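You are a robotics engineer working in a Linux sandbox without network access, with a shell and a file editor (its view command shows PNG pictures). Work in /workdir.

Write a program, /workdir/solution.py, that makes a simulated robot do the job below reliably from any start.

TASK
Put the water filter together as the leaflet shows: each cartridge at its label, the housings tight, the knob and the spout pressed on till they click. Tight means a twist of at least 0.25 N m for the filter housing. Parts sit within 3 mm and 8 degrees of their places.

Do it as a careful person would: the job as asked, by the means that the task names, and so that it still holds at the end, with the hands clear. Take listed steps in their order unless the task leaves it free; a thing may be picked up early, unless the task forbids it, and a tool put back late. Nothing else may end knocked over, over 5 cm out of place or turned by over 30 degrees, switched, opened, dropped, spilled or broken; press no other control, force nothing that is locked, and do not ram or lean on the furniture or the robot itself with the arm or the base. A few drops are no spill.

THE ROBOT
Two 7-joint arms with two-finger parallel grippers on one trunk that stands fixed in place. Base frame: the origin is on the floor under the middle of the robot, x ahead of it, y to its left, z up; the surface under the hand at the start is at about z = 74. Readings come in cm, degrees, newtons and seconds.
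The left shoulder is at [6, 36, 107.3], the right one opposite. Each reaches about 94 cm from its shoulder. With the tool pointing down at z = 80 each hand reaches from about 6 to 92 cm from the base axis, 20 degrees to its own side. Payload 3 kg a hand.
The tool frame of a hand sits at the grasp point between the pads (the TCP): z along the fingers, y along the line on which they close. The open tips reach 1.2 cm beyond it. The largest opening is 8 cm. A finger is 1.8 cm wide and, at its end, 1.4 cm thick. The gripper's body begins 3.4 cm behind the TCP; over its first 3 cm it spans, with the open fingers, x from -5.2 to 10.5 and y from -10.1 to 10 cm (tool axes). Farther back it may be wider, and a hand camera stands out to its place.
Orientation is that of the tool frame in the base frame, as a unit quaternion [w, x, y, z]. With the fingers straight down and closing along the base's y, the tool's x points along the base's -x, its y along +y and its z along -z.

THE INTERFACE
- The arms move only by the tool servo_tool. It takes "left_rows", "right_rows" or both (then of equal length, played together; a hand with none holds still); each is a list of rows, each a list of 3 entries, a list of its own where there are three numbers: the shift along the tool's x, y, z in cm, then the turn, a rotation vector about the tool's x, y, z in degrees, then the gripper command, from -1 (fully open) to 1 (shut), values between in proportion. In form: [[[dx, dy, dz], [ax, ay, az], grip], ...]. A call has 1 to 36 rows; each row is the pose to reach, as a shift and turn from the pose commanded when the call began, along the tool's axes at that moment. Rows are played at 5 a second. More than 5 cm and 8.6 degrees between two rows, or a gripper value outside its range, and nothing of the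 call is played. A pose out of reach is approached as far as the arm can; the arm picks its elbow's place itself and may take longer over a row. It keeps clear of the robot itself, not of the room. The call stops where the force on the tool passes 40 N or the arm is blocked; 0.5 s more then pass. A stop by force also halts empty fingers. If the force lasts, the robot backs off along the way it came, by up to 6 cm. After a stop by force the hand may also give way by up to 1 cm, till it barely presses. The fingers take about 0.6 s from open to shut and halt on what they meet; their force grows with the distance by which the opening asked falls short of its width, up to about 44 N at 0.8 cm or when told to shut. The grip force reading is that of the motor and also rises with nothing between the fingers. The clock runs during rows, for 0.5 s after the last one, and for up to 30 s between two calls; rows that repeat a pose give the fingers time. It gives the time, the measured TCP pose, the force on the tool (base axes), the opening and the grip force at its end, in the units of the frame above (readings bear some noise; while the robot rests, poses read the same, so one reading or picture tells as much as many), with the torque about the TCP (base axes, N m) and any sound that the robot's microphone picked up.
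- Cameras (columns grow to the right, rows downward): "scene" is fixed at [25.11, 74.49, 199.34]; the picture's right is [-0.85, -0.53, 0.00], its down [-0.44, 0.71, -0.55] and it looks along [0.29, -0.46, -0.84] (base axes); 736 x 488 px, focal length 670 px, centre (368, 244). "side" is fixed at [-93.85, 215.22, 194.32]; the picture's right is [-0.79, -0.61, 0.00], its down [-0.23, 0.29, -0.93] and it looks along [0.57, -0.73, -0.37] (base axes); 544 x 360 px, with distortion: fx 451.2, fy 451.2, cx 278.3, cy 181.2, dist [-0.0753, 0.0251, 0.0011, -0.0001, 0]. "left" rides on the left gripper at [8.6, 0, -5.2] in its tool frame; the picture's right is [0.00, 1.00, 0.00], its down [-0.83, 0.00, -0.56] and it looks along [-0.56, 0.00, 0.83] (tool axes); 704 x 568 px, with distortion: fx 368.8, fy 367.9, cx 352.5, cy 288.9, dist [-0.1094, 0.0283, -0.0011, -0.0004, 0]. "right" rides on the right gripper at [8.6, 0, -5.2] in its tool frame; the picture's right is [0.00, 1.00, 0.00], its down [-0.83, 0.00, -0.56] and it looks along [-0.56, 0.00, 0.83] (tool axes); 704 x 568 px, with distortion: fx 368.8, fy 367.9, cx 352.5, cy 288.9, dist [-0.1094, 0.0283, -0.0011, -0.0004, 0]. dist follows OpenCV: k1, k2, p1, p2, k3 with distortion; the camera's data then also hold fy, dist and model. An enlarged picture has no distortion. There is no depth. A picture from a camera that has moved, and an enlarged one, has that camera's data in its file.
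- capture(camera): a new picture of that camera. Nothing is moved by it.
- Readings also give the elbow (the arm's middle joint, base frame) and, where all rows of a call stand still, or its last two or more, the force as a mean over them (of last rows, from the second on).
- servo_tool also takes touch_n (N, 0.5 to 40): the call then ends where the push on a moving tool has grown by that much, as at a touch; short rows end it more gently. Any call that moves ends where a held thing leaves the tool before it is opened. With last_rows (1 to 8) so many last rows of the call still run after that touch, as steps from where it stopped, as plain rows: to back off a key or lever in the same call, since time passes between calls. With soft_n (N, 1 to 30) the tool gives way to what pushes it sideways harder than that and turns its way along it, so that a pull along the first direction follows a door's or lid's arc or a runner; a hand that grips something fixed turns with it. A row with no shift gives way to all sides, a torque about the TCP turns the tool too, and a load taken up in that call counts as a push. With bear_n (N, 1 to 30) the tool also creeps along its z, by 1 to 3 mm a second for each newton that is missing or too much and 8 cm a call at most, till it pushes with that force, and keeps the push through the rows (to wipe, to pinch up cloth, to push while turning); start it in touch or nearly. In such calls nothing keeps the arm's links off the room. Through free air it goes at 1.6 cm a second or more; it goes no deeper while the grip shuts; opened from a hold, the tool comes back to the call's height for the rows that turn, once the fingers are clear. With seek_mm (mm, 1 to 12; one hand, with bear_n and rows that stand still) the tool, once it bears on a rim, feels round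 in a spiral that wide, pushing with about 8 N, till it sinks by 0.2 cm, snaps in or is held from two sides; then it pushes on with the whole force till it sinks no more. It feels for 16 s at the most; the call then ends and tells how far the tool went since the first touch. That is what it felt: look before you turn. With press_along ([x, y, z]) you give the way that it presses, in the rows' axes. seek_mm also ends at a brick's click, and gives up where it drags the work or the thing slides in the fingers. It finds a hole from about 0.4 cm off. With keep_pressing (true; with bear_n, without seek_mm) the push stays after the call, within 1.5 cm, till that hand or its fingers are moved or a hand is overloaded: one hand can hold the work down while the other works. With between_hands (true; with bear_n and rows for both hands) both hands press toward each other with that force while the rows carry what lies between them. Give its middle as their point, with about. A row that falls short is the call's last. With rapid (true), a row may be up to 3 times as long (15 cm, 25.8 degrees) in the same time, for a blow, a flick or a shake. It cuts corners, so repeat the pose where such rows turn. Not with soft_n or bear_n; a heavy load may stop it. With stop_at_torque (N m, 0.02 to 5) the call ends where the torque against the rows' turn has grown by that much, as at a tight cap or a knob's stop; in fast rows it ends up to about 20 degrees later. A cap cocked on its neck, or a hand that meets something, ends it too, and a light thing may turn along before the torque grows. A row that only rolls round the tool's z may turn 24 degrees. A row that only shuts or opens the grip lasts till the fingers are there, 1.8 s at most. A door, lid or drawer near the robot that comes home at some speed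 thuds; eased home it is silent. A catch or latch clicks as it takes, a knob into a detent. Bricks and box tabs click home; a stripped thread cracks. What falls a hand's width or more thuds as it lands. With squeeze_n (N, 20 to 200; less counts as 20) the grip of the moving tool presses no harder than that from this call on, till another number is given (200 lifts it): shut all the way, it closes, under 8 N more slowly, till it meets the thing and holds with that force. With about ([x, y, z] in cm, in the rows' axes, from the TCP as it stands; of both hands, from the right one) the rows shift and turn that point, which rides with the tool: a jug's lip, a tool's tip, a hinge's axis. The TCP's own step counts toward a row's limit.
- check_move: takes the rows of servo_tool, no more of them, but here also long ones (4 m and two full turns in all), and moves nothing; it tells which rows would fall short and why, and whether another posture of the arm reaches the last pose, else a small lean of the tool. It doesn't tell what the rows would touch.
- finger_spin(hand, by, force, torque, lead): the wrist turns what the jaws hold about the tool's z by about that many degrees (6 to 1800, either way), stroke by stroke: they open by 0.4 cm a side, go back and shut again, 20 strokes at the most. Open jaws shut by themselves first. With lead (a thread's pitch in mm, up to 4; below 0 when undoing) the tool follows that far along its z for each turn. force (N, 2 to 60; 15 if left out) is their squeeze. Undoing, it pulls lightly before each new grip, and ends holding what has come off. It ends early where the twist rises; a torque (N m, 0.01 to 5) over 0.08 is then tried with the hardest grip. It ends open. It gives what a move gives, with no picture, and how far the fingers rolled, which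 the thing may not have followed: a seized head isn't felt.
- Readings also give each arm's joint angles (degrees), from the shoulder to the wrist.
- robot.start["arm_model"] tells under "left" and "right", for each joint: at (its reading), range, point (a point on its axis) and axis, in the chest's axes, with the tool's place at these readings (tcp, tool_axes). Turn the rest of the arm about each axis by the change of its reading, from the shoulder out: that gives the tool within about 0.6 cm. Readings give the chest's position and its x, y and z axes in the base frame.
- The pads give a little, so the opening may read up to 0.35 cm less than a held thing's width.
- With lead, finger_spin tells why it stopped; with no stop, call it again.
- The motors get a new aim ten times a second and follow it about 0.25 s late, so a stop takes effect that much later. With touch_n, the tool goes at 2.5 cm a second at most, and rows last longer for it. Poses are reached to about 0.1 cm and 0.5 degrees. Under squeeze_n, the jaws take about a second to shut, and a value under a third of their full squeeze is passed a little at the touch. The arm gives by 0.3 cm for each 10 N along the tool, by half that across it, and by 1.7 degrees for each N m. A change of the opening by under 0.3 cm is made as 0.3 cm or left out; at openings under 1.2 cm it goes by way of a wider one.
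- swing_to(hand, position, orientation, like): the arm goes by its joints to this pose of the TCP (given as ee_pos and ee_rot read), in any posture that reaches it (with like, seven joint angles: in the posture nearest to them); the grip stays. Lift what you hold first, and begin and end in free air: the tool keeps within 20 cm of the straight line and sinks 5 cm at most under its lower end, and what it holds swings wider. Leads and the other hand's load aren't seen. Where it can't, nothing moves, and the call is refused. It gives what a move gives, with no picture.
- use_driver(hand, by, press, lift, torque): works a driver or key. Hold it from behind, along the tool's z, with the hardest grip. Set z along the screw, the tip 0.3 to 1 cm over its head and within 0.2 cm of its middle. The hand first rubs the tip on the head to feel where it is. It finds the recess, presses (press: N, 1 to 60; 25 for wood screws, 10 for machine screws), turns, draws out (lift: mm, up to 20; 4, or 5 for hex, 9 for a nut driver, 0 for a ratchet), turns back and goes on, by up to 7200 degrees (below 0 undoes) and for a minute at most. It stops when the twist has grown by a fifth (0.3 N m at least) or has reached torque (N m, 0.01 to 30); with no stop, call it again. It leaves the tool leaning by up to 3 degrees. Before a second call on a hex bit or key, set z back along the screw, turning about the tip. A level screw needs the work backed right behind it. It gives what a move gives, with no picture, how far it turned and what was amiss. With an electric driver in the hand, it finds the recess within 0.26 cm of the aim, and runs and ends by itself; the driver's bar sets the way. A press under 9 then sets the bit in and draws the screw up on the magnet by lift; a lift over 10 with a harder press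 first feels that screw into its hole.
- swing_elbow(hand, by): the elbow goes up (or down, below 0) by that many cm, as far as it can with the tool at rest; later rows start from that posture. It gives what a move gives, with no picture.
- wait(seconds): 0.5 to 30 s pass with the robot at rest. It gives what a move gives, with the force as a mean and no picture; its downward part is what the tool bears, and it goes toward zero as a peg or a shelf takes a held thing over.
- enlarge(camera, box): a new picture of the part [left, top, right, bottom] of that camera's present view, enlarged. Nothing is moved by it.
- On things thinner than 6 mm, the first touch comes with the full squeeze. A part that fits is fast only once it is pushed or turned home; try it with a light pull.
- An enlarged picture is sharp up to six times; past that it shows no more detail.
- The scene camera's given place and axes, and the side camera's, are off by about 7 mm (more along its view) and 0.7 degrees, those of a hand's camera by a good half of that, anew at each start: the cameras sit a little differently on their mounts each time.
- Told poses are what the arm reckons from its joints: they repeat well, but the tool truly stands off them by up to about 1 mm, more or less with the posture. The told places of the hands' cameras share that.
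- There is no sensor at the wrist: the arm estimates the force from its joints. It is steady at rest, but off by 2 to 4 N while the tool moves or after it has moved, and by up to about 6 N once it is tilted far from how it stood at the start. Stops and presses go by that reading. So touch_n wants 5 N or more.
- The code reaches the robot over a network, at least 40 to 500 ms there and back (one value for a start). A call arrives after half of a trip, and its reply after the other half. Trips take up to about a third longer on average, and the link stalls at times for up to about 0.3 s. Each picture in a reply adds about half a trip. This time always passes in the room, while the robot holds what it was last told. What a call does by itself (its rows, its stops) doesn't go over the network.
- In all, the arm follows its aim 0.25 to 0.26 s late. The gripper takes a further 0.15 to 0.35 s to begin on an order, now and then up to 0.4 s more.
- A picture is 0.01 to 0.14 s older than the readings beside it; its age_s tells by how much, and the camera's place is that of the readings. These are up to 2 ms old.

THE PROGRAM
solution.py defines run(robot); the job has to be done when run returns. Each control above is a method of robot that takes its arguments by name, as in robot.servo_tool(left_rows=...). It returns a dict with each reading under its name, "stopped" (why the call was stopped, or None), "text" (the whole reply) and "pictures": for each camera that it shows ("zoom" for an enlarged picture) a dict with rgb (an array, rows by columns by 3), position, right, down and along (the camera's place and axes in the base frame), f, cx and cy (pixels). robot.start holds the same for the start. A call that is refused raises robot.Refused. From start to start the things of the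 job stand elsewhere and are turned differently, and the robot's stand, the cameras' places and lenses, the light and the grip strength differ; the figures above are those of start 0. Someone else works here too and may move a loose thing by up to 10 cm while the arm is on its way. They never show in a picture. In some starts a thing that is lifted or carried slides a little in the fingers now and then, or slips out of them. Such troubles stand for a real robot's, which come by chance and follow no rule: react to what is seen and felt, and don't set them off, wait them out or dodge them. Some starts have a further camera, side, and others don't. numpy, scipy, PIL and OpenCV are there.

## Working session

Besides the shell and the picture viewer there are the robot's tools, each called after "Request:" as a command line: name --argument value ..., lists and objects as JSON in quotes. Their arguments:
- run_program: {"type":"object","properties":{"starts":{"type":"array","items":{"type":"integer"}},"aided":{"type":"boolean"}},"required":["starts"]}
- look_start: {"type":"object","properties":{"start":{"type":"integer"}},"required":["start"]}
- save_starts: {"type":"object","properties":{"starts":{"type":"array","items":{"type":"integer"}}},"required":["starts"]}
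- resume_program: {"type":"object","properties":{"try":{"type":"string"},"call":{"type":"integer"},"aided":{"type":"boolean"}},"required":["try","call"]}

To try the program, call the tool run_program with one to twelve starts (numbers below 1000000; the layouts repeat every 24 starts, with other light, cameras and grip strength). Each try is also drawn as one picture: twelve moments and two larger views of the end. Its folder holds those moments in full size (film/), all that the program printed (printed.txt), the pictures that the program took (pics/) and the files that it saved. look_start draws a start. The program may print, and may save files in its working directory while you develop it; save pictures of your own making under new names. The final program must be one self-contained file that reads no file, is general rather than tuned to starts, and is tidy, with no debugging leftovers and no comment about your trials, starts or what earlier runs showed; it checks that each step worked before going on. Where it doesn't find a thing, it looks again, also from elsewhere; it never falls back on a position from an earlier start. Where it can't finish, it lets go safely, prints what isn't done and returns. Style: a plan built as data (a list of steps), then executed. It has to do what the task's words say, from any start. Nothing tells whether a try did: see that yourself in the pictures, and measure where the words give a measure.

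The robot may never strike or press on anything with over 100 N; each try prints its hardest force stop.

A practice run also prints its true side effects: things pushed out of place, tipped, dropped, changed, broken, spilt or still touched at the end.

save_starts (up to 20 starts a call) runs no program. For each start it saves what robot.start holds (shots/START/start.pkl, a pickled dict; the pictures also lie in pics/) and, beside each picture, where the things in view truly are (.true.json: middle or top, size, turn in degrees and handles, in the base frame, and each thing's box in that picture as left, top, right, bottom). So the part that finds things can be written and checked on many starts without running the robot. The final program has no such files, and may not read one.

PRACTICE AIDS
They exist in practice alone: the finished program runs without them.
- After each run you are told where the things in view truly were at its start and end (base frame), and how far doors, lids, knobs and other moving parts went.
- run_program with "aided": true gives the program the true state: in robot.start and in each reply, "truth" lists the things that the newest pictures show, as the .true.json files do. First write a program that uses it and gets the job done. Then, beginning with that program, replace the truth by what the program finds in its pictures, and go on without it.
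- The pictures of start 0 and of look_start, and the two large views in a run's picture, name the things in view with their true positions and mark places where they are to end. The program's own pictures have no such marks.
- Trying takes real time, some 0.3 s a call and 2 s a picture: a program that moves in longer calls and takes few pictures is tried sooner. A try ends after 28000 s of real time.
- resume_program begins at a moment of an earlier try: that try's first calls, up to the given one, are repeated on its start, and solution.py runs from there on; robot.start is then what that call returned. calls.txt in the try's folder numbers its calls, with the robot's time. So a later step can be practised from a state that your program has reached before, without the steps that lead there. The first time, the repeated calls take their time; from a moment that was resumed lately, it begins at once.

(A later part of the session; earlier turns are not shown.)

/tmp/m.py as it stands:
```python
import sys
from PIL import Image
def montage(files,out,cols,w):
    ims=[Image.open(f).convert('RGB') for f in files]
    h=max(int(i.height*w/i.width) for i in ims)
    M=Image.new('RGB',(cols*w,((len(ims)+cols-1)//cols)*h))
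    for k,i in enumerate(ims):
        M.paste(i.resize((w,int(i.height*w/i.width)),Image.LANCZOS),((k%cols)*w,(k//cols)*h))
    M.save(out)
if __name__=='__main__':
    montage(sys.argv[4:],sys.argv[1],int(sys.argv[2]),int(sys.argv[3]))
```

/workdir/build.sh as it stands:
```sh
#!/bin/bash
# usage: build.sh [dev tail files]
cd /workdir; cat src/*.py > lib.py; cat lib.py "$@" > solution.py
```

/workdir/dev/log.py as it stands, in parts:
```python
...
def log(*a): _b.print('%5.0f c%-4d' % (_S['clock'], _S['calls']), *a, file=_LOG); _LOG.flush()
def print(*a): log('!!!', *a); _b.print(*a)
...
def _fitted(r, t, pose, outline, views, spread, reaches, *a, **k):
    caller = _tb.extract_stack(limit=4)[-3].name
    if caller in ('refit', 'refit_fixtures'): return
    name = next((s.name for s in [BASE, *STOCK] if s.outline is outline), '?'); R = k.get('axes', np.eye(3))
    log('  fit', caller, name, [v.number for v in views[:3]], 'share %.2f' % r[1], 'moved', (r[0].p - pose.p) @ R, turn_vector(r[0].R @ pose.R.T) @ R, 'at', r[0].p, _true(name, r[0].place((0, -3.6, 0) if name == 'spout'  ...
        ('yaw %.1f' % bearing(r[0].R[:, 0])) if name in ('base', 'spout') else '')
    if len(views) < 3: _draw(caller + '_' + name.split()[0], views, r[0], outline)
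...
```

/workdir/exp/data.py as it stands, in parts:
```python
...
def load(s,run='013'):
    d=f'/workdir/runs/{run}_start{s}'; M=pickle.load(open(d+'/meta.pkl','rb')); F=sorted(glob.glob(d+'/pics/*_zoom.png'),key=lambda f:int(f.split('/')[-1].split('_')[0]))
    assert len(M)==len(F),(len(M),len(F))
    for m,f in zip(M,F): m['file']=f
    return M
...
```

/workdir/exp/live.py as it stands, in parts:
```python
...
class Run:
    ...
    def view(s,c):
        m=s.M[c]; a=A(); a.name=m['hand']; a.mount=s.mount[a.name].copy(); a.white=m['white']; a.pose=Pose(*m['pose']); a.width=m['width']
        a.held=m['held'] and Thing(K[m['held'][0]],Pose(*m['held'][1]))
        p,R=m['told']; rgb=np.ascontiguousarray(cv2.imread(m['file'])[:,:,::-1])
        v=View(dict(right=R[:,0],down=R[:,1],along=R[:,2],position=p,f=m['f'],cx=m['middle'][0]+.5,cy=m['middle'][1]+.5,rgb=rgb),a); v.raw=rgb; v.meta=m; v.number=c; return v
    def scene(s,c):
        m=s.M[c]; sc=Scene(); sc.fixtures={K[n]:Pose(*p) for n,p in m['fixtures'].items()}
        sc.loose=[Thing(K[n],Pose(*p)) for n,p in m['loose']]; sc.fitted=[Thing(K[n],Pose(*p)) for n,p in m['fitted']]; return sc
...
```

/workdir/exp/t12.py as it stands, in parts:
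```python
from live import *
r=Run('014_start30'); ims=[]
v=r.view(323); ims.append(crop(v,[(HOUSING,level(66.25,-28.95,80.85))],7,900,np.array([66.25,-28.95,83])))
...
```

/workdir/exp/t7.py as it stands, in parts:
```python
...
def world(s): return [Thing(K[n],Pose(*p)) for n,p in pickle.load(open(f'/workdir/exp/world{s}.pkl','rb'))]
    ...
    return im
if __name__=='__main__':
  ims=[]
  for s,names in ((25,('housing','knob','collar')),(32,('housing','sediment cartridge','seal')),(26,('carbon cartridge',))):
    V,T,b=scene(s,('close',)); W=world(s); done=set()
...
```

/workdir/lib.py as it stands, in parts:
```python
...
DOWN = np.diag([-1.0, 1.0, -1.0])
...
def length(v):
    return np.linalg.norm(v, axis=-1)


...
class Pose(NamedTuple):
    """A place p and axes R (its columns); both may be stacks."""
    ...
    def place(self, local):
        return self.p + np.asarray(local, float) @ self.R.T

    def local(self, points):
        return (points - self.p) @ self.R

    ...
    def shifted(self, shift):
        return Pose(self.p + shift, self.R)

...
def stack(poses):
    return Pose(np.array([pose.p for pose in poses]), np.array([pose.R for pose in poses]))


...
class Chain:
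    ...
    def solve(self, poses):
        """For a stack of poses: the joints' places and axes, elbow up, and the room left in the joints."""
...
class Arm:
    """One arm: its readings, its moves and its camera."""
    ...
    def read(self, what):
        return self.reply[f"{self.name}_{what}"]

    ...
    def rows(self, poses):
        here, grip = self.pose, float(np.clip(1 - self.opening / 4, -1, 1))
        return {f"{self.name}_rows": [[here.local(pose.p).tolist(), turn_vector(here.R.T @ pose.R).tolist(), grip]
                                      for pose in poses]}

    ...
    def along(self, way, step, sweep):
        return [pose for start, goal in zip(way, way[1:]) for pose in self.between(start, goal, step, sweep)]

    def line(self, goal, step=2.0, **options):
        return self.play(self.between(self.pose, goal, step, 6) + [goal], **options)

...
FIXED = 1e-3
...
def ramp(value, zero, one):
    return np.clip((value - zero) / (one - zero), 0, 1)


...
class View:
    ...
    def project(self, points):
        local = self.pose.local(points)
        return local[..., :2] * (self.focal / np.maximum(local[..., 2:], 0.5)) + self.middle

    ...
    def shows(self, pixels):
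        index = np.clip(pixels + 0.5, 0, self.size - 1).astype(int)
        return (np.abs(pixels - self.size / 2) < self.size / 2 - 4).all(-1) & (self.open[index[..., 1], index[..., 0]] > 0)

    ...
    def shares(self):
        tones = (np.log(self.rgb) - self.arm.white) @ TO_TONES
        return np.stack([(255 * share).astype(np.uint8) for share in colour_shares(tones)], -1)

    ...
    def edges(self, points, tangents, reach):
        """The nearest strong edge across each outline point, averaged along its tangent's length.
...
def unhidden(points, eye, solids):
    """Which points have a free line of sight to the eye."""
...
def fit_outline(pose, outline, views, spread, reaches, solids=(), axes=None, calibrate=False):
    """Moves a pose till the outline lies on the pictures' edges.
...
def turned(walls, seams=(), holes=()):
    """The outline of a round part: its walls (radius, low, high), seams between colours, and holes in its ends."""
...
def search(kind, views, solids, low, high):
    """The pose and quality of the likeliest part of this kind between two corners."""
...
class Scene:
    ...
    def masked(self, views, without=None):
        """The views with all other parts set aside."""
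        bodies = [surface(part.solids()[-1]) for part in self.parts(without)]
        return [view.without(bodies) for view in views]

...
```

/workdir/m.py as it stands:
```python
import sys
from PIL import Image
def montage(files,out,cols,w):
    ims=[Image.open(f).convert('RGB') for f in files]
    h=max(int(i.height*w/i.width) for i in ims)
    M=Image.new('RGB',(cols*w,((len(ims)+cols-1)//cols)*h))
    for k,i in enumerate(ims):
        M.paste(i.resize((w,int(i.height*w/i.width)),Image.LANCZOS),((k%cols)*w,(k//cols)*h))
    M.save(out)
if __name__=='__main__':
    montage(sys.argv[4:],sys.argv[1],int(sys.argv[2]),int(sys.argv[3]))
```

View /workdir/v/a.png

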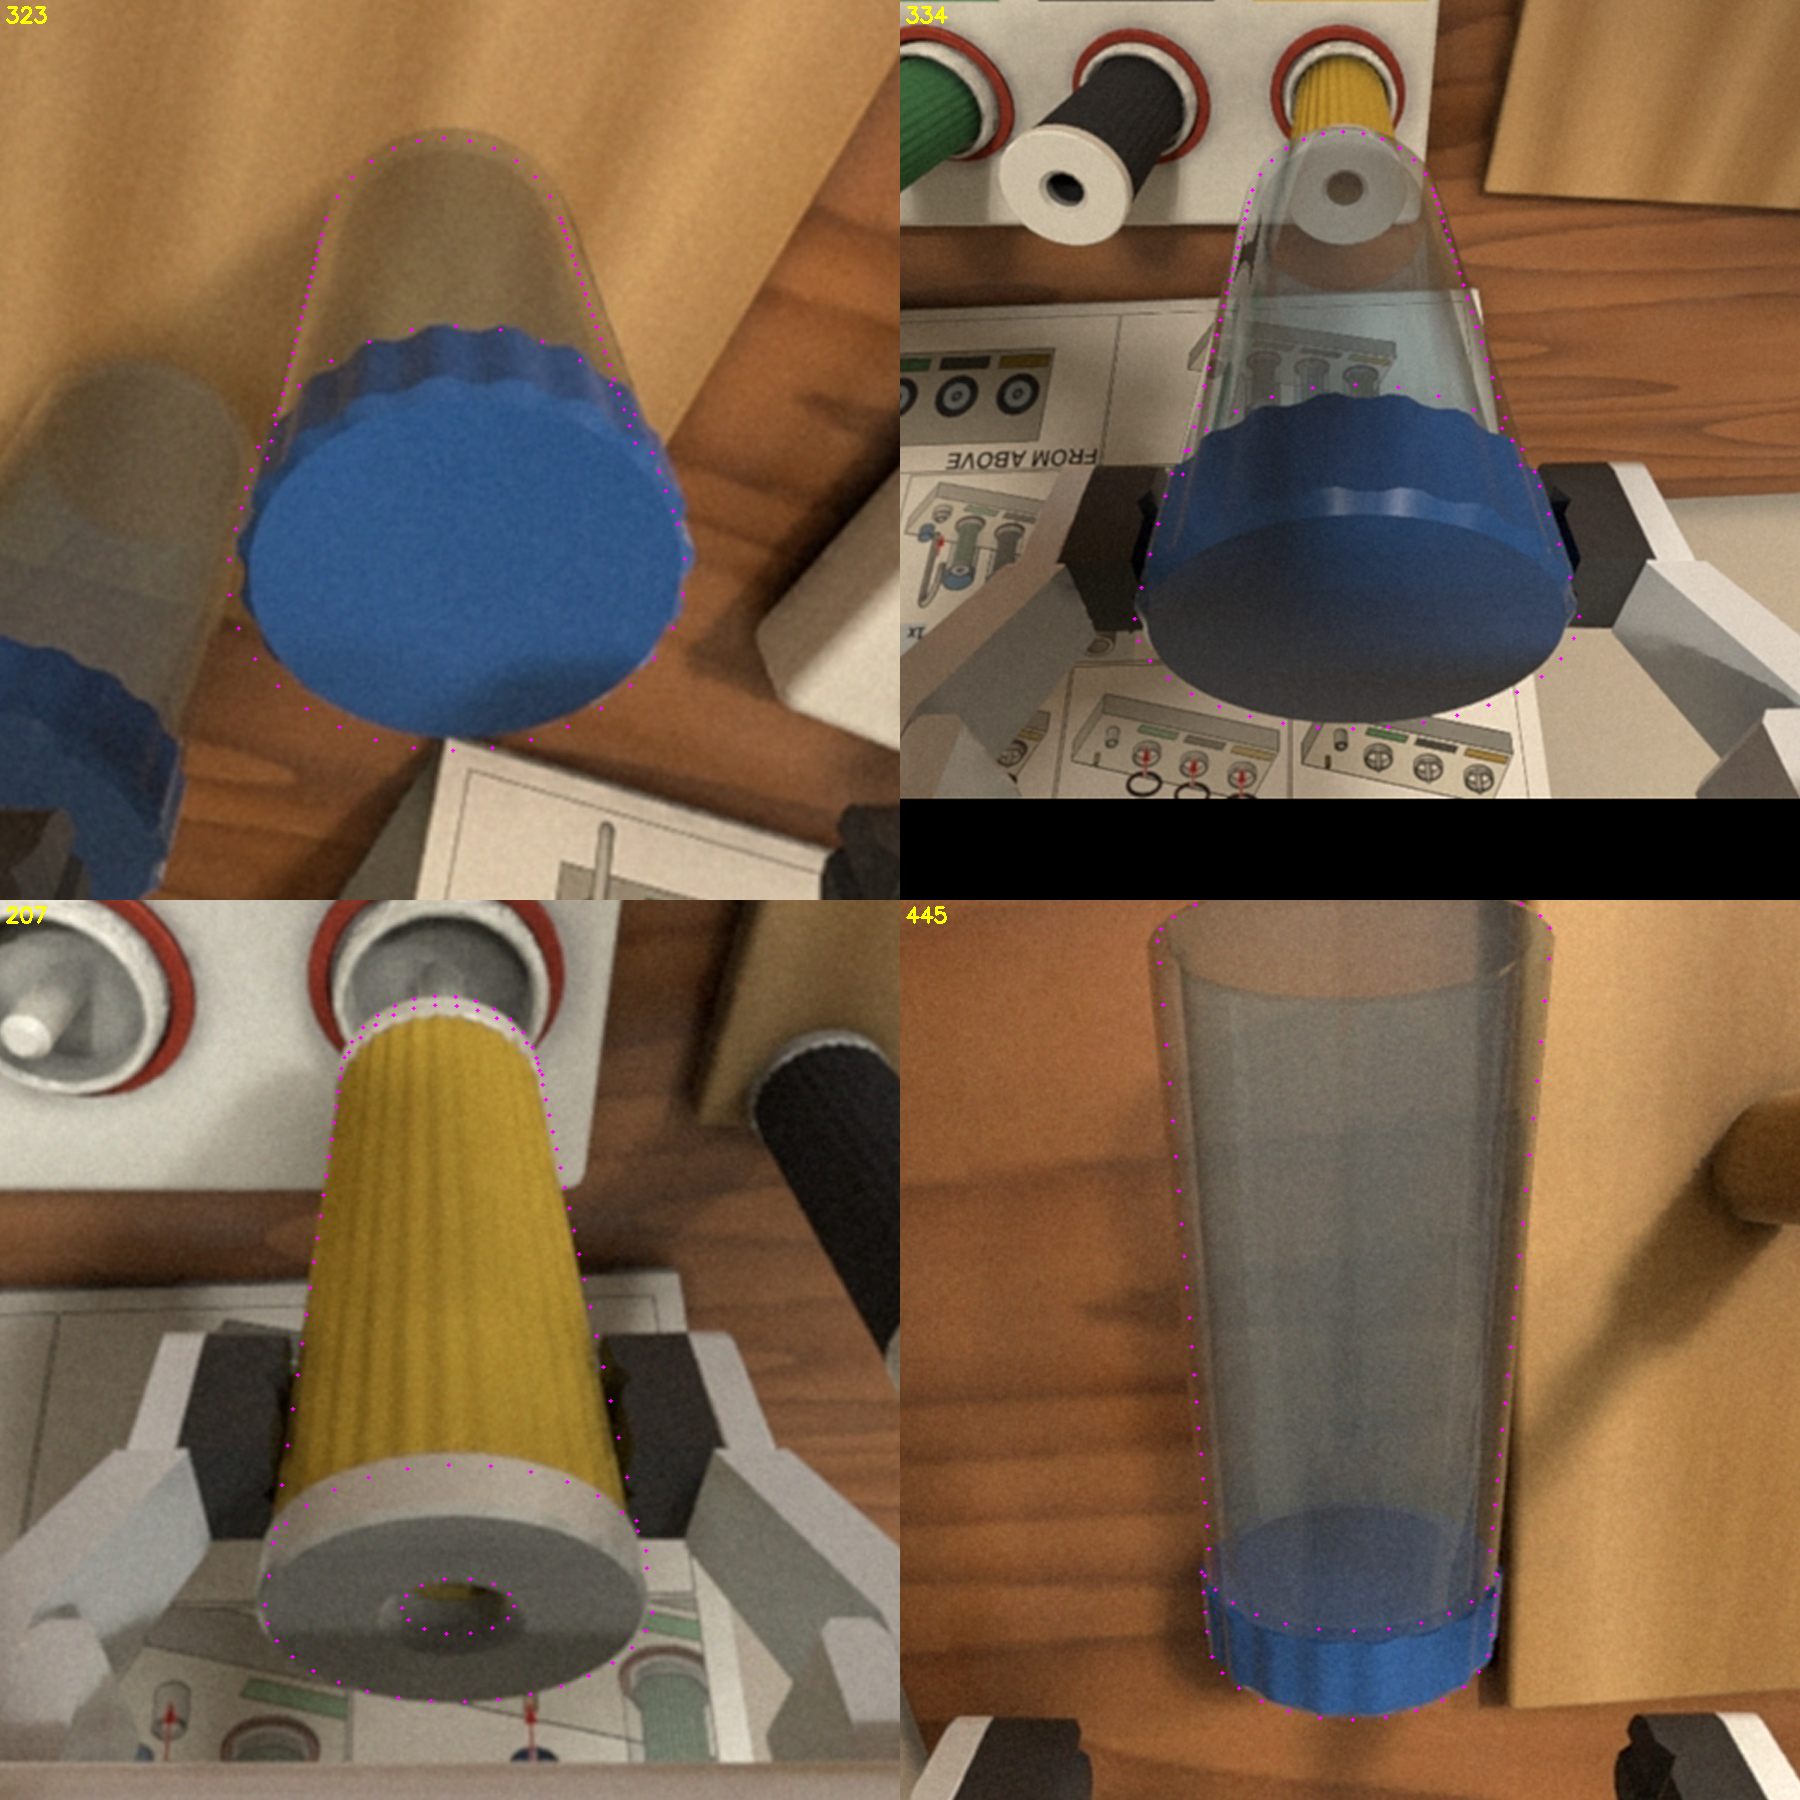

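```bash
cd /workdir/exp; export OMP_NUM_THREADS=1 OPENBLAS_NUM_THREADS=1; cat > t13.py <<'E'
from live import *
import data,t7,re
MODELS={
 'housing':([2.8,2.85,3.9,5.3,2.7,5.65,-5.65],lambda p:turned([(p[0],p[6],p[2]),(p[1],p[2],p[3]),(p[4],p[3],p[5])],[(p[1],p[2])])),
 'cartridge':([1.9,1.85,4.25,4.75,.55,4.6],lambda p:turned([(p[0],-p[3],-p[2]),(p[1],-p[2],p[2]),(p[0],p[2],p[3])],[(p[0],-p[2]),(p[0],p[2])],[(p[4],-p[5]),(p[4],p[5])])),
 'knob':([1.37,-1.0,1.03],lambda p:turned([(p[0],p[1],p[2])])),
 'seal':([2.9,-.17,.12],lambda p:turned([(p[0],p[1],p[2])])),
 'collar':([1.8,.7,1.13,1.79,.68],lambda p:turned([(p[0],-p[1],p[1])],holes=[(r,z) for r in (p[2],p[3]) for z in (-p[4],p[4])])),
}
name=sys.argv[1]; I=[]
for rn in ('014_start30','014_start32','014_start27','014_start31'):
    r=Run(rn); calls=list(r.M)
    for l in open(r.d+'/log.txt'):
        m=re.search(r'fit confirm (.*) \[(\d+)\] share.* at \[(.*?)\]',l)
        if m and name in m[1]:
            c=int(m[2]); k=calls.index(c); sc=r.scene(c); at=np.array(m[3].split(),float); part=min(sc.loose,key=lambda p:length(p.pose.p-at))
            I.append([part.pose,sc.masked([r.view(x) for x in calls[k-2:k+1]],part),sc.solids(part),part.tilt])
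for s in range(24,36 if name!='seal' else 26):
    V,T,b=data.scene(s,('close',)); W=t7.world(s); n=0
    for th in W[5:]:
        vs=[v for v in V if length(np.array(v.meta['target'])-th.pose.p)<2]
        if name in th.shape.name and len(vs)>1 and n<2 and min(abs(th.tilt-a) for a in (0,90,180))<.5: n+=1; I.append([th.pose,vs[:2],[x for o in W if o is not th for x in o.solids()],th.tilt])
for i in I:
    for v in i[1]: v.__dict__.pop('shares',0); v.raw=None
print(len(I))
p=np.array(MODELS[name][0]); make=MODELS[name][1]; p0=p.copy()
for reach in (.25,.2,.15,.12,.1,.1):
    H=np.eye(len(p))/.1**2; g=(p0-p)/.1**2; shares=[]
    for i in I:
        pose,views,solids,tilt=i; lying=20<tilt<160; sp=np.array((.3,.3,.05 if lying else .01,FIXED,1.5 if lying else FIXED,3 if lying else FIXED))
        pose,share=fit_outline(pose,make(p),views,np.array((.3,.3,FIXED,FIXED,FIXED,3 if lying else FIXED)),(reach,),solids,axes=np.eye(3)); i[0]=pose; shares.append(share); rows=[];res=[];ws=[]
        for v in views:
            eye=pose.local(v.pose.p); pts,tan=make(p)(eye); D=[make(p+1e-5*e)(eye)[0] for e in np.eye(len(p))]
            if any(len(d)!=len(pts) for d in D): continue
            D=np.stack([(d-pts)/1e-5@pose.R.T for d in D],1); pts,tan=pose.place(pts),tan@pose.R.T
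            keep=v.shows(v.project(pts))&unhidden(pts,v.pose.p,solids)&(abs(D).max((1,2))<10)
            if keep.sum()<4: continue
            off,ac,st=v.edges(pts[keep],tan[keep],reach)
            rows.append(np.hstack([(D[keep]*ac[:,None]).sum(2),ac[:,:2],np.radians(np.cross(pts[keep]-pose.p,ac))[:,2:]])); res.append(off); ws.append(ramp(st,.03,.15)/(1+(off/.05)**2)/.05**2/3)
        if not rows: continue
        J,e,w=map(np.concatenate,(rows,res,ws)); N=J.T@(J*w[:,None])+np.diag([0]*len(p)+[1,1,1e6 if not lying else .1]); b=J.T@(w*e); n=len(p)
        S=N[:n,n:]@np.linalg.inv(N[n:,n:]); H+=N[:n,:n]-S@N[n:,:n]; g+=b[:n]-S@b[n:]
    p=p+np.linalg.solve(H,g); print(reach,np.array2string(p,precision=3),'share %.2f'%np.mean(shares),np.array2string(np.sqrt(np.diag(np.linalg.inv(H))),precision=3))
E
sed -i 's/^if __name__/if __name__/' t7.py; (python3 t13.py housing; python3 t13.py knob; python3 t13.py seal) > o1.txt 2>&1 & (python3 t13.py cartridge; python3 t13.py collar) > o2.txt 2>&1; wait; cat o1.txt o2.txt
```

```text
32
0.25 [ 2.788  2.859  3.968  5.3    2.745  5.614 -5.632] share 0.61 [0.003 0.004 0.011 0.1   0.008 0.012 0.012]
0.2 [ 2.783  2.862  3.988  5.3    2.767  5.599 -5.628] share 0.61 [0.003 0.004 0.01  0.1   0.006 0.011 0.012]
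0.15 [ 2.785  2.863  3.994  5.3    2.78   5.589 -5.623] share 0.59 [0.003 0.004 0.01  0.1   0.006 0.01  0.012]
0.12 [ 2.788  2.863  3.996  5.3    2.788  5.582 -5.619] share 0.57 [0.003 0.004 0.01  0.1   0.006 0.01  0.012]
0.1 [ 2.792  2.863  3.997  5.3    2.793  5.577 -5.616] share 0.58 [0.003 0.004 0.01  0.1   0.006 0.01  0.012]
0.1 [ 2.794  2.863  3.996  5.3    2.797  5.573 -5.615] share 0.58 [0.003 0.004 0.01  0.1   0.006 0.01  0.012]
11
0.25 [ 1.366 -1.009  1.008] share 0.91 [0.005 0.02  0.016]
0.2 [ 1.366 -1.012  1.003] share 0.91 [0.005 0.02  0.016]
0.15 [ 1.365 -1.013  1.001] share 0.91 [0.005 0.02  0.016]
0.12 [ 1.365 -1.014  1.001] share 0.91 [0.005 0.02  0.016]
0.1 [ 1.365 -1.014  1.   ] share 0.91 [0.005 0.02  0.016]
0.1 [ 1.365 -1.014  1.   ] share 0.91 [0.005 0.02  0.016]
16
0.25 [ 2.898 -0.156  0.109] share 0.92 [0.005 0.02  0.013]
0.2 [ 2.898 -0.152  0.107] share 0.92 [0.005 0.02  0.013]
0.15 [ 2.899 -0.151  0.106] share 0.91 [0.005 0.02  0.013]
0.12 [ 2.899 -0.152  0.105] share 0.89 [0.005 0.02  0.013]
0.1 [ 2.899 -0.153  0.105] share 0.89 [0.005 0.02  0.013]
0.1 [ 2.899 -0.155  0.104] share 0.88 [0.005 0.02  0.013]
31
0.25 [1.9  1.85 4.25 4.75 0.55 4.6 ] share 0.86 [0.1 0.1 0.1 0.1 0.1 0.1]
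0.2 [1.9  1.85 4.25 4.75 0.55 4.6 ] share 0.84 [0.1 0.1 0.1 0.1 0.1 0.1]
0.15 [1.9  1.85 4.25 4.75 0.55 4.6 ] share 0.81 [0.1 0.1 0.1 0.1 0.1 0.1]
0.12 [1.9  1.85 4.25 4.75 0.55 4.6 ] share 0.80 [0.1 0.1 0.1 0.1 0.1 0.1]
0.1 [1.9  1.85 4.25 4.75 0.55 4.6 ] share 0.80 [0.1 0.1 0.1 0.1 0.1 0.1]
0.1 [1.9  1.85 4.25 4.75 0.55 4.6 ] share 0.80 [0.1 0.1 0.1 0.1 0.1 0.1]
10
0.25 [1.784 0.683 1.115 1.796 0.63 ] share 0.81 [0.008 0.02  0.006 0.005 0.012]
0.2 [1.775 0.678 1.102 1.804 0.596] share 0.80 [0.008 0.019 0.006 0.005 0.011]
0.15 [1.773 0.674 1.095 1.809 0.582] share 0.80 [0.008 0.019 0.006 0.005 0.01 ]
0.12 [1.773 0.67  1.093 1.813 0.577] share 0.80 [0.008 0.019 0.005 0.005 0.01 ]
0.1 [1.773 0.669 1.091 1.815 0.576] share 0.80 [0.008 0.019 0.005 0.005 0.01 ]
0.1 [1.774 0.667 1.091 1.815 0.575] share 0.80 [0.008 0.019 0.005 0.005 0.01 ]
```

```bash
cd /workdir; for s in 27 31; do cut -c1-220 runs/014_start$s/log.txt | sed -n '/move FINAL left seal/,$p' | grep -v "touch_n': [97]}.*gf 0.[0-9] $" | grep -v "^ *[0-9]* c[0-9]*        \?[a-z]* \?[a-z]* \[.*tilt" | head -62; echo; done
```

```text
   88 c78     move FINAL left seal [60.04 31.93 76.3 ] cost 1.5 pick[tw 0 lean 0] put[tw 22 lean 0] [65.7  -4.95 78.8 ] 1.0s
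  110 c84     track seal [60.05 31.87 76.3 ] tilt 0 TRUE d [-0.05 -0.07  0.  ] tilt 0 yaw -96.0 0.2s
  110 c84     move FINAL left seal [60.05 31.87 76.3 ] cost 1.5 pick[tw 0 lean 0] put[tw 22 lean 0] [65.7  -4.95 78.8 ] 0.2s
  114 c87     fit confirm seal [87] share 0.81 moved [ 0.02  0.   -0.  ] [ 0.  0. -0.] at [60.07 31.88 76.3 ] TRUE d [-0.07 -0.08  0.  ] tilt 0 yaw -96.0 
  127 c97        wait l {'seconds': 0.5} [60.15 31.86 76.83] F [0.7, -0.2, 0.9] w 5.73 gf 2.1 
  135 c100       servo l {} [65.68 -4.92 82.7 ] F [0.2, -0.2, 2.2] w 5.69 gf 0.0  heard: thud
  135 c101    fit see_held seal [101] share 0.02 moved [-0.    0.   -0.02] [-0.   -0.26 -0.  ] at [65.61 -4.95 82.19] TRUE d [-4.01 24.65 -6.29] tilt 39 yaw -107.0 
  135 c101  !!! seal round neck 3: the seal is not seen in the fingers
  179 c141    fit track_base base [106, 109, 112] share 0.99 moved [ 0.06 -0.14 -0.  ] [ 0.   -0.   -0.02] at [65.7   0.07 77.5 ] TRUE d [ 0.   -0.07 -0.4 ] tilt 0 yaw -90.0 yaw -89.9
  179 c141    fit judged_spout spout [106, 109, 112] share 0.60 moved [-0.02 -0.13 -0.12] [ 0.53 -0.78 -0.9 ] at [ 65.06 -40.46  83.18] TRUE d [ 0.14 -0.1   0.07] tilt 1 yaw -90.0 yaw -90.9
  179 c141  parts (9 s cpu, total 43)
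  179 c141    move FINAL left seal [60.95 40.38 76.3 ] cost 1.7 pick[tw 37 lean 0] put[tw 22 lean 0] [65.71 -4.93 78.8 ] 0.6s
  202 c149    track seal [60.96 40.33 76.3 ] tilt 0 TRUE d [ 0.04 -0.03  0.  ] tilt 0 yaw -96.0 0.2s
  202 c149    move FINAL left seal [60.96 40.33 76.3 ] cost 1.7 pick[tw 37 lean 0] put[tw 22 lean 0] [65.71 -4.93 78.8 ] 0.3s
  206 c152    fit confirm seal [152] share 0.81 moved [ 0.03 -0.01 -0.  ] [-0.  0.  0.] at [60.99 40.33 76.3 ] TRUE d [ 0.01 -0.03  0.  ] tilt 0 yaw -96.0 
  218 c162       wait l {'seconds': 0.5} [61.   40.33 76.86] F [0.0, 0.7, 0.9] w 5.77 gf 3.3 
  225 c168       wait l {'seconds': 0.5} [61.   40.34 76.86] F [0.0, 0.7, 0.8] w 5.77 gf 3.1 
  228 c171       wait l {'seconds': 0.5} [61.   40.33 76.86] F [0.0, 0.7, 0.8] w 5.81 gf 0.8 
  236 c175    fit see_held seal [175] share 0.74 moved [ 0.01 -0.02  0.  ] [0.   0.17 0.  ] at [65.81 -4.89 81.88] TRUE d [-0.11 -0.11  0.02] tilt 0 yaw -111.0 
  236 c175    fit track_base base [175] share 0.92 moved [ 0.15 -0.05  0.  ] [ 0.    0.   -0.24] at [65.85  0.02 77.5 ] TRUE d [-0.15 -0.02 -0.4 ] tilt 0 yaw -90.0 yaw -90.1
  253 c188    fit track_base base [185, 188] share 0.96 moved [-0.03  0.02 -0.  ] [-0.   -0.    0.05] at [65.81  0.04 77.5 ] TRUE d [-0.11 -0.04 -0.4 ] tilt 0 yaw -90.0 yaw -90.1
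  253 c188    fit check_seat seal [185, 188] share 0.89 moved [ 0.02 -0.02 -0.07] [0.29 0.34 0.  ] at [65.83 -4.97 77.63] TRUE d [-0.03 -0.03  0.07] tilt 0 yaw -111.0 
  253 c188  ===== seal round neck 2 real 280 cpu 46
  253 c188    move FINAL left seal [59.07 23.48 76.3 ] cost 2.6 pick[tw -22 lean 0] put[tw -30 lean 0] [65.82  3.54 78.8 ] 0.4s
  261 c194    track seal [59.13 23.41 76.3 ] tilt 0 TRUE d [-0.03 -0.01  0.  ] tilt 0 yaw -96.0 0.2s
  261 c194    move FINAL left seal [59.13 23.41 76.3 ] cost 3.2 pick[tw -30 lean 0] put[tw -30 lean 0] [65.82  3.54 78.8 ] 0.2s
  266 c197    fit confirm seal [197] share 0.78 moved [ 0.03  0.   -0.  ] [ 0.  0. -0.] at [59.16 23.42 76.3 ] TRUE d [-0.06 -0.02  0.  ] tilt 0 yaw -96.0 
  278 c207       wait l {'seconds': 0.5} [59.13 23.38 76.88] F [-0.6, 0.1, -0.2] w 5.77 gf 3.1 
  281 c210       wait l {'seconds': 0.5} [59.17 23.41 76.89] F [0.0, 0.4, 0.5] w 5.77 gf 0.3 
  286 c214    fit see_held seal [214] share 0.67 moved [ 0.07 -0.   -0.22] [-0.    0.51  0.  ] at [65.86  3.63 82.31] TRUE d [-0.06 -0.13 -0.01] tilt 2 yaw -96.0 
  286 c214    fit track_base base [214] share 0.93 moved [-0.03 -0.03 -0.  ] [ 0.   -0.   -0.01] at [65.78  0.02 77.5 ] TRUE d [-0.08 -0.02 -0.4 ] tilt 0 yaw -90.0 yaw -90.1
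  294 c220       servo l {} [65.9   3.51 78.75] F [0.1, 0.4, 1.4] w 6.4 gf 0.0 stopped in row 1 (left hand): the force on the tool passed its limit at 40 N (the readings
  302 c227    fit track_base base [224, 227] share 0.97 moved [ 0.    0.03 -0.  ] [ 0.   -0.    0.06] at [65.78  0.05 77.5 ] TRUE d [-0.08 -0.05 -0.4 ] tilt 0 yaw -90.0 yaw -90.0
  302 c227    fit check_seat seal [224, 227] share 0.88 moved [ 0.1  -0.04 -0.02] [1.1  0.29 0.  ] at [65.89  3.51 77.68] TRUE d [-0.09 -0.11  0.02] tilt 0 yaw -96.0 
  302 c227  ===== seal round neck 1 real 338 cpu 48
  302 c227  !!! seal round neck 1: no seal can be taken
  348 c267    fit track_base base [232, 235, 238] share 0.99 moved [ 0.02 -0.14 -0.  ] [-0.   -0.   -0.22] at [65.71  0.08 77.5 ] TRUE d [-0.01 -0.08 -0.4 ] tilt 0 yaw -90.0 yaw -90.0
  348 c267    fit judged_spout spout [232, 235, 238] share 0.61 moved [-0.02 -0.13 -0.13] [ 0.59 -0.67 -0.93] at [ 65.06 -40.45  83.17] TRUE d [ 0.14 -0.11  0.07] tilt 1 yaw -90.0 yaw -90.9
  348 c267  parts (9 s cpu, total 65)
  348 c267  !!! seal round neck 1: no seal can be taken
  405 c307    fit track_base base [272, 275, 278] share 0.99 moved [ 0.01 -0.19 -0.  ] [ 0.   -0.   -0.33] at [65.71  0.05 77.5 ] TRUE d [-0.01 -0.05 -0.4 ] tilt 0 yaw -90.0 yaw -90.0
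  405 c307    fit judged_spout spout [272, 275, 278] share 0.59 moved [-0.01 -0.16 -0.22] [ 0.48 -0.58 -0.63] at [ 65.09 -40.48  83.08] TRUE d [ 0.11 -0.06  0.15] tilt 1 yaw -90.0 yaw -90.6
  405 c307  parts (9 s cpu, total 82)
  405 c307  !!! seal round neck 1: no seal can be taken
  461 c347    fit track_base base [312, 315, 318] share 0.99 moved [ 0.04 -0.1  -0.  ] [ 0.    0.   -0.13] at [65.71  0.08 77.5 ] TRUE d [-0.01 -0.08 -0.4 ] tilt 0 yaw -90.0 yaw -89.9
  461 c347    fit judged_spout spout [312, 315, 318] share 0.62 moved [-0.03 -0.1  -0.14] [ 0.83 -0.36 -1.22] at [ 65.06 -40.44  83.16] TRUE d [ 0.14 -0.14  0.07] tilt 1 yaw -90.0 yaw -91.3
  461 c347  parts (10 s cpu, total 101)
  461 c347  !!! seal round neck 1: no seal can be taken
  461 c347  !!! Not done: seal round neck 1; cartridge at label 1; cartridge at label 2; cartridge at label 3; housing tight on neck 1; housing tight on neck 2; housing tight on neck 3; knob clicked on its stem; collar o
  478 c349  END real 556 cpu 102

  104 c78     move FINAL left seal [61.84 29.49 76.3 ] cost 1.2 pick[tw 0 lean 0] put[tw 27 lean 0] [69.04 -5.68 78.8 ] 1.2s
  133 c84     track seal [61.79 29.53 76.3 ] tilt 0 TRUE d [-0.09 -0.03 -0.  ] tilt 0 yaw -90.0 0.2s
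  133 c84     move FINAL left seal [61.79 29.53 76.3 ] cost 1.2 pick[tw 0 lean 0] put[tw 27 lean 0] [69.04 -5.68 78.8 ] 0.2s
  139 c87     fit confirm seal [87] share 0.81 moved [ 0.04 -0.03 -0.  ] [-0.  0. -0.] at [61.83 29.5  76.3 ] TRUE d [-0.13  0.   -0.  ] tilt 0 yaw -90.0 
  154 c97        wait l {'seconds': 0.5} [61.8  29.47 76.85] F [-0.9, -0.1, -1.4] w 5.77 gf 1.8 
  161 c101    fit see_held seal [101] share 0.02 moved [-0.03 -0.   -0.04] [ 0.   -0.55 -0.  ] at [69.23 -5.6  81.94] TRUE d [-0.33  0.   -3.44] tilt 16 yaw -52.0 
  161 c101  !!! seal round neck 3: the seal is not seen in the fingers
  215 c141    fit track_base base [106, 109, 112] share 0.88 moved [-0.   -0.11  0.  ] [ 0.    0.   -0.51] at [68.65 -0.7  77.5 ] TRUE d [-0.05  0.1  -0.4 ] tilt 0 yaw -85.0 yaw -85.3
  215 c141    fit judged_spout spout [106, 109, 112] share 0.53 moved [ 0.01 -0.09 -0.2 ] [ 1.03  0.25 -1.74] at [ 65.1  -40.56  83.1 ] TRUE d [ 0.09 -0.05  0.08] tilt 1 yaw -90.0 yaw -91.9
  215 c141  parts (20 s cpu, total 58)
  215 c141    move FINAL left seal [61.8 38.  76.3] cost 1.8 pick[tw -7 lean 0] put[tw 34 lean 0] [69.06 -5.68 78.8 ] 1.0s
  250 c149    track seal [61.76 38.02 76.3 ] tilt 0 TRUE d [-0.16 -0.02  0.  ] tilt 0 yaw -90.0 0.2s
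  250 c149    move FINAL left seal [61.76 38.02 76.3 ] cost 1.8 pick[tw 0 lean 0] put[tw 34 lean 0] [69.06 -5.68 78.8 ] 0.3s
  256 c152    fit confirm seal [152] share 0.81 moved [ 0.03 -0.01 -0.  ] [-0.  0. -0.] at [61.79 38.01 76.3 ] TRUE d [-0.19 -0.01  0.  ] tilt 0 yaw -90.0 
  271 c162       wait l {'seconds': 0.5} [61.76 38.07 76.84] F [-0.5, -0.4, -1.6] w 5.77 gf 1.9 
  279 c166    fit see_held seal [166] share 0.75 moved [-0.03 -0.01  0.29] [-0.   -0.51 -0.  ] at [68.96 -5.76 81.8 ] TRUE d [-0.16  0.06 -0.  ] tilt 0 yaw -55.0 
  279 c166    fit track_base base [166] share 0.92 moved [0.07 0.05 0.  ] [0.   0.   0.34] at [68.72 -0.64 77.5 ] TRUE d [-0.12  0.04 -0.4 ] tilt 0 yaw -85.0 yaw -85.0
  294 c176    travel failed: the left hand has no free way to [71. -7. 90.]
  294 c176    fit track_base base [176] share 0.93 moved [ 0.01 -0.02  0.  ] [0.   0.   0.08] at [68.73 -0.67 77.5 ] TRUE d [-0.13  0.07 -0.4 ] tilt 0 yaw -85.0 yaw -84.9
  294 c176    fit check_seat seal [176] share 0.81 moved [-0.07 -0.03  0.39] [-1.52 -0.76  0.  ] at [69.1  -5.67 78.09] TRUE d [-0.1   0.07  0.01] tilt 0 yaw -54.0 
  294 c176  LAX the seal does not sit at its place
  294 c176  ===== seal round neck 2 real 343 cpu 61
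  294 c176    move FINAL left seal [61.87 21.   76.3 ] cost 1.2 pick[tw -7 lean 0] put[tw -24 lean 0] [68.42  2.82 78.8 ] 0.8s
  302 c182    track seal [61.86 20.96 76.3 ] tilt 0 TRUE d [-0.16  0.04 -0.  ] tilt 0 yaw -90.0 0.1s
  302 c182    move FINAL left seal [61.86 20.96 76.3 ] cost 1.2 pick[tw -7 lean 0] put[tw -24 lean 0] [68.42  2.82 78.8 ] 0.2s
  307 c185    fit confirm seal [185] share 0.81 moved [-0.02  0.04 -0.  ] [0. 0. 0.] at [61.84 21.   76.3 ] TRUE d [-0.14 -0.   -0.  ] tilt 0 yaw -90.0 
  326 c198       wait l {'seconds': 0.5} [61.83 21.02 76.92] F [-0.5, -0.1, -0.8] w 5.74 gf 1.2 
  332 c202    fit see_held seal [202] share 0.73 moved [-0.07  0.01  0.  ] [-0.   -0.39 -0.  ] at [68.46  2.76 82.  ] TRUE d [-0.16  0.14  0.  ] tilt 1 yaw -107.0 
  332 c202    fit track_base base [202] share 0.93 moved [ 0.   -0.02  0.  ] [-0.    0.   -0.04] at [68.74 -0.69 77.5 ] TRUE d [-0.14  0.09 -0.4 ] tilt 0 yaw -85.0 yaw -85.0
  348 c212    fit track_base base [209, 212] share 0.97 moved [-0.02  0.03  0.  ] [ 0.  0. -0.] at [68.71 -0.65 77.5 ] TRUE d [-0.11  0.05 -0.4 ] tilt 0 yaw -85.0 yaw -85.0
  348 c212    fit check_seat seal [209, 212] share 0.88 moved [0.03 0.03 0.06] [ 1.21  1.21 -0.  ] at [68.44  2.86 77.76] TRUE d [-0.14  0.04 -0.06] tilt 0 yaw -107.0 
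  348 c212  ===== seal round neck 1 real 390 cpu 63
  348 c212  !!! seal round neck 1: no seal can be taken
  403 c252    fit track_base base [217, 220, 223] share 0.87 moved [-0.02 -0.15  0.  ] [ 0.    0.   -0.54] at [68.64 -0.7  77.5 ] TRUE d [-0.04  0.1  -0.4 ] tilt 0 yaw -85.0 yaw -85.4
  403 c252    fit judged_spout spout [217, 220, 223] share 0.52 moved [ 0.02 -0.1  -0.21] [ 0.32 -0.55 -1.04] at [ 65.11 -40.57  83.09] TRUE d [ 0.08 -0.01  0.14] tilt 1 yaw -90.0 yaw -91.1
  403 c252  parts (17 s cpu, total 88)
  403 c252  !!! seal round neck 1: no seal can be taken
  477 c292    fit track_base base [257, 260, 263] share 0.85 moved [-0.03 -0.12  0.  ] [ 0.    0.   -0.64] at [68.64 -0.69 77.5 ] TRUE d [-0.04  0.09 -0.4 ] tilt 0 yaw -85.0 yaw -85.4
  477 c292    fit judged_spout spout [257, 260, 263] share 0.51 moved [ 0.01 -0.07 -0.23] [ 0.6   0.19 -1.11] at [ 65.09 -40.54  83.07] TRUE d [ 0.11 -0.03  0.12] tilt 1 yaw -90.0 yaw -91.2
  477 c292  parts (16 s cpu, total 113)
  477 c292  !!! seal round neck 1: no seal can be taken
  550 c332    fit track_base base [297, 300, 303] share 0.91 moved [-0.03 -0.14  0.  ] [ 0.   0.  -0.5] at [68.64 -0.68 77.5 ] TRUE d [-0.04  0.08 -0.4 ] tilt 0 yaw -85.0 yaw -85.3
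  550 c332    fit judged_spout spout [297, 300, 303] share 0.53 moved [-0.01 -0.05 -0.22] [ 0.72 -0.26 -1.17] at [ 65.09 -40.52  83.08] TRUE d [ 0.11 -0.06  0.14] tilt 1 yaw -90.0 yaw -91.2
  550 c332  parts (14 s cpu, total 135)
  550 c332  !!! seal round neck 1: no seal can be taken
  550 c332  !!! Not done: seal round neck 1; cartridge at label 1; cartridge at label 2; cartridge at label 3; housing tight on neck 1; housing tight on neck 2; housing tight on neck 3; knob clicked on its stem; collar o
  570 c334  END real 662 cpu 135
```

```bash
cd /workdir; ls runs/014_start30 | grep -v '^d0' ; sed -n '478,495p' runs/014_start30/calls.txt | cut -c1-300; sed -n '460,470p' runs/014_start32/calls.txt | cut -c1-300; ls runs/014_start30/film; python3 m.py v/a.png 2 900 runs/014_start30/film/$(ls runs/014_start30/film | tail -1) runs/014_start30/film/$(ls runs/014_start30/film | tail -2 | head -1) runs/014_start32/film/$(ls runs/014_start32/film | tail -1) runs/014_start32/film/$(ls runs/014_start32/film | tail -2 | head -1)
```

```text
calls.txt
film
film.png
log.txt
meta.pkl
pics
printed.txt
solution.py
478 936.0 s servo_tool
479 936.3 s check_move
480 940.8 s servo_tool
481 941.0 s enlarge
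482 942.5 s servo_tool
483 944.1 s servo_tool
484 945.3 s servo_tool
485 947.4 s servo_tool
486 948.2 s check_move
487 950.5 s servo_tool
488 950.8 s check_move
489 951.8 s servo_tool
490 952.0 s check_move
491 953.2 s servo_tool
460 699.4 s servo_tool
461 705.4 s servo_tool
462 749.8 s finger_spin
463 776.8 s finger_spin
464 777.6 s servo_tool
465 780.5 s servo_tool
00_0s.png
01_26s.png
02_67s.png
03_96s.png
04_147s.png
05_208s.png
06_259s.png
07_365s.png
08_458s.png
09_602s.png
10_868s.png
11_953s.png
```

View /workdir/v/a.png

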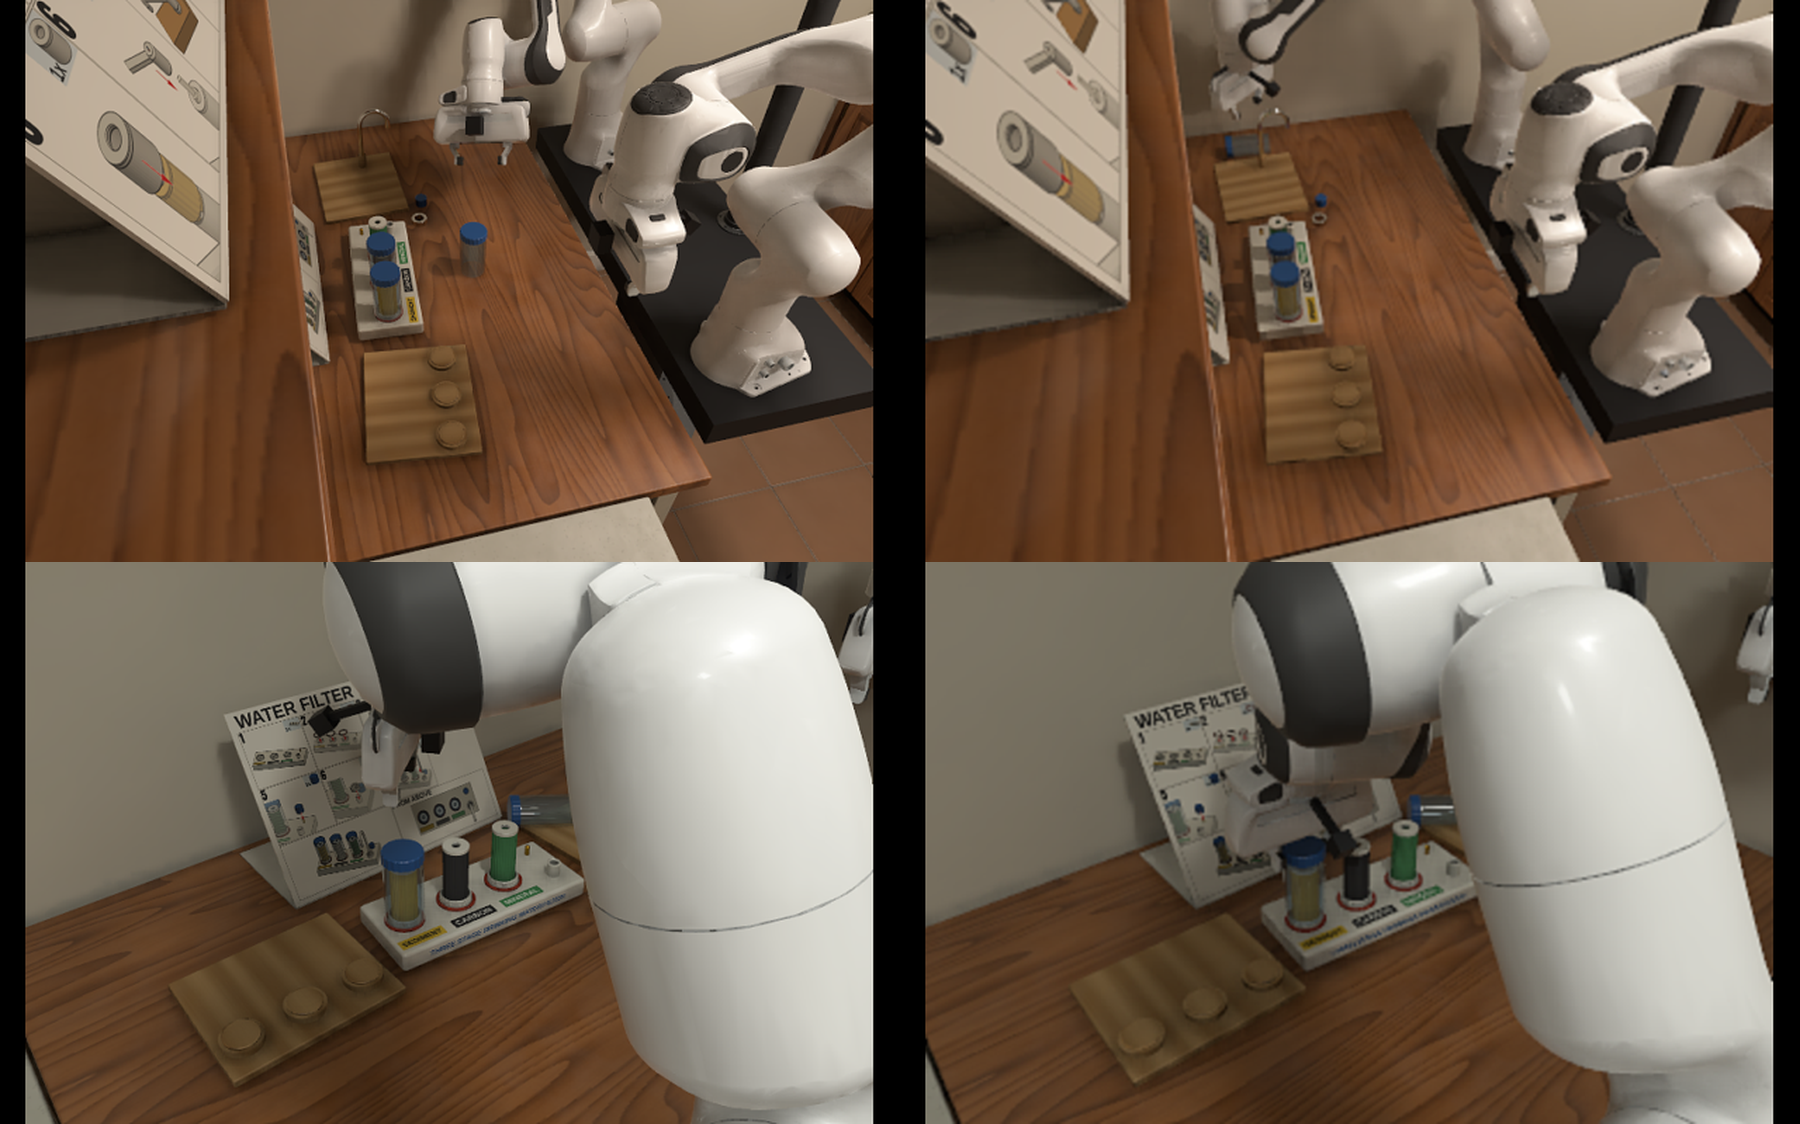

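```bash
cd /workdir; cat > dev/t_block.py <<'E'
def run(robot):
    np.set_printoptions(precision=1,suppress=True,linewidth=200)
    S=robot.start; print(S['text'][:1500]); print(S.keys())
    import pickle
    S['arm_model']=pickle.load(open('/workdir/shots/6/start.pkl','rb'))['arm_model']
    print(S['arm_model']['right']['range'])
    a=Arm(robot,'right'); a.opening=a.width
    goal=Pose(np.array([36,-38,108.]),DOWN)
    for p in a.along([a.pose,a.pose.shifted(0*Z),Pose(np.array([36,-38,a.pose.p[2]]),DOWN)],8,15):
        a.line(p,step=4); print(a.pose.p,a.read('joint angles'),a.read('elbow'),a.reply['stopped'])
E
./build.sh dev/t_block.py
```

```text
(no output)
```

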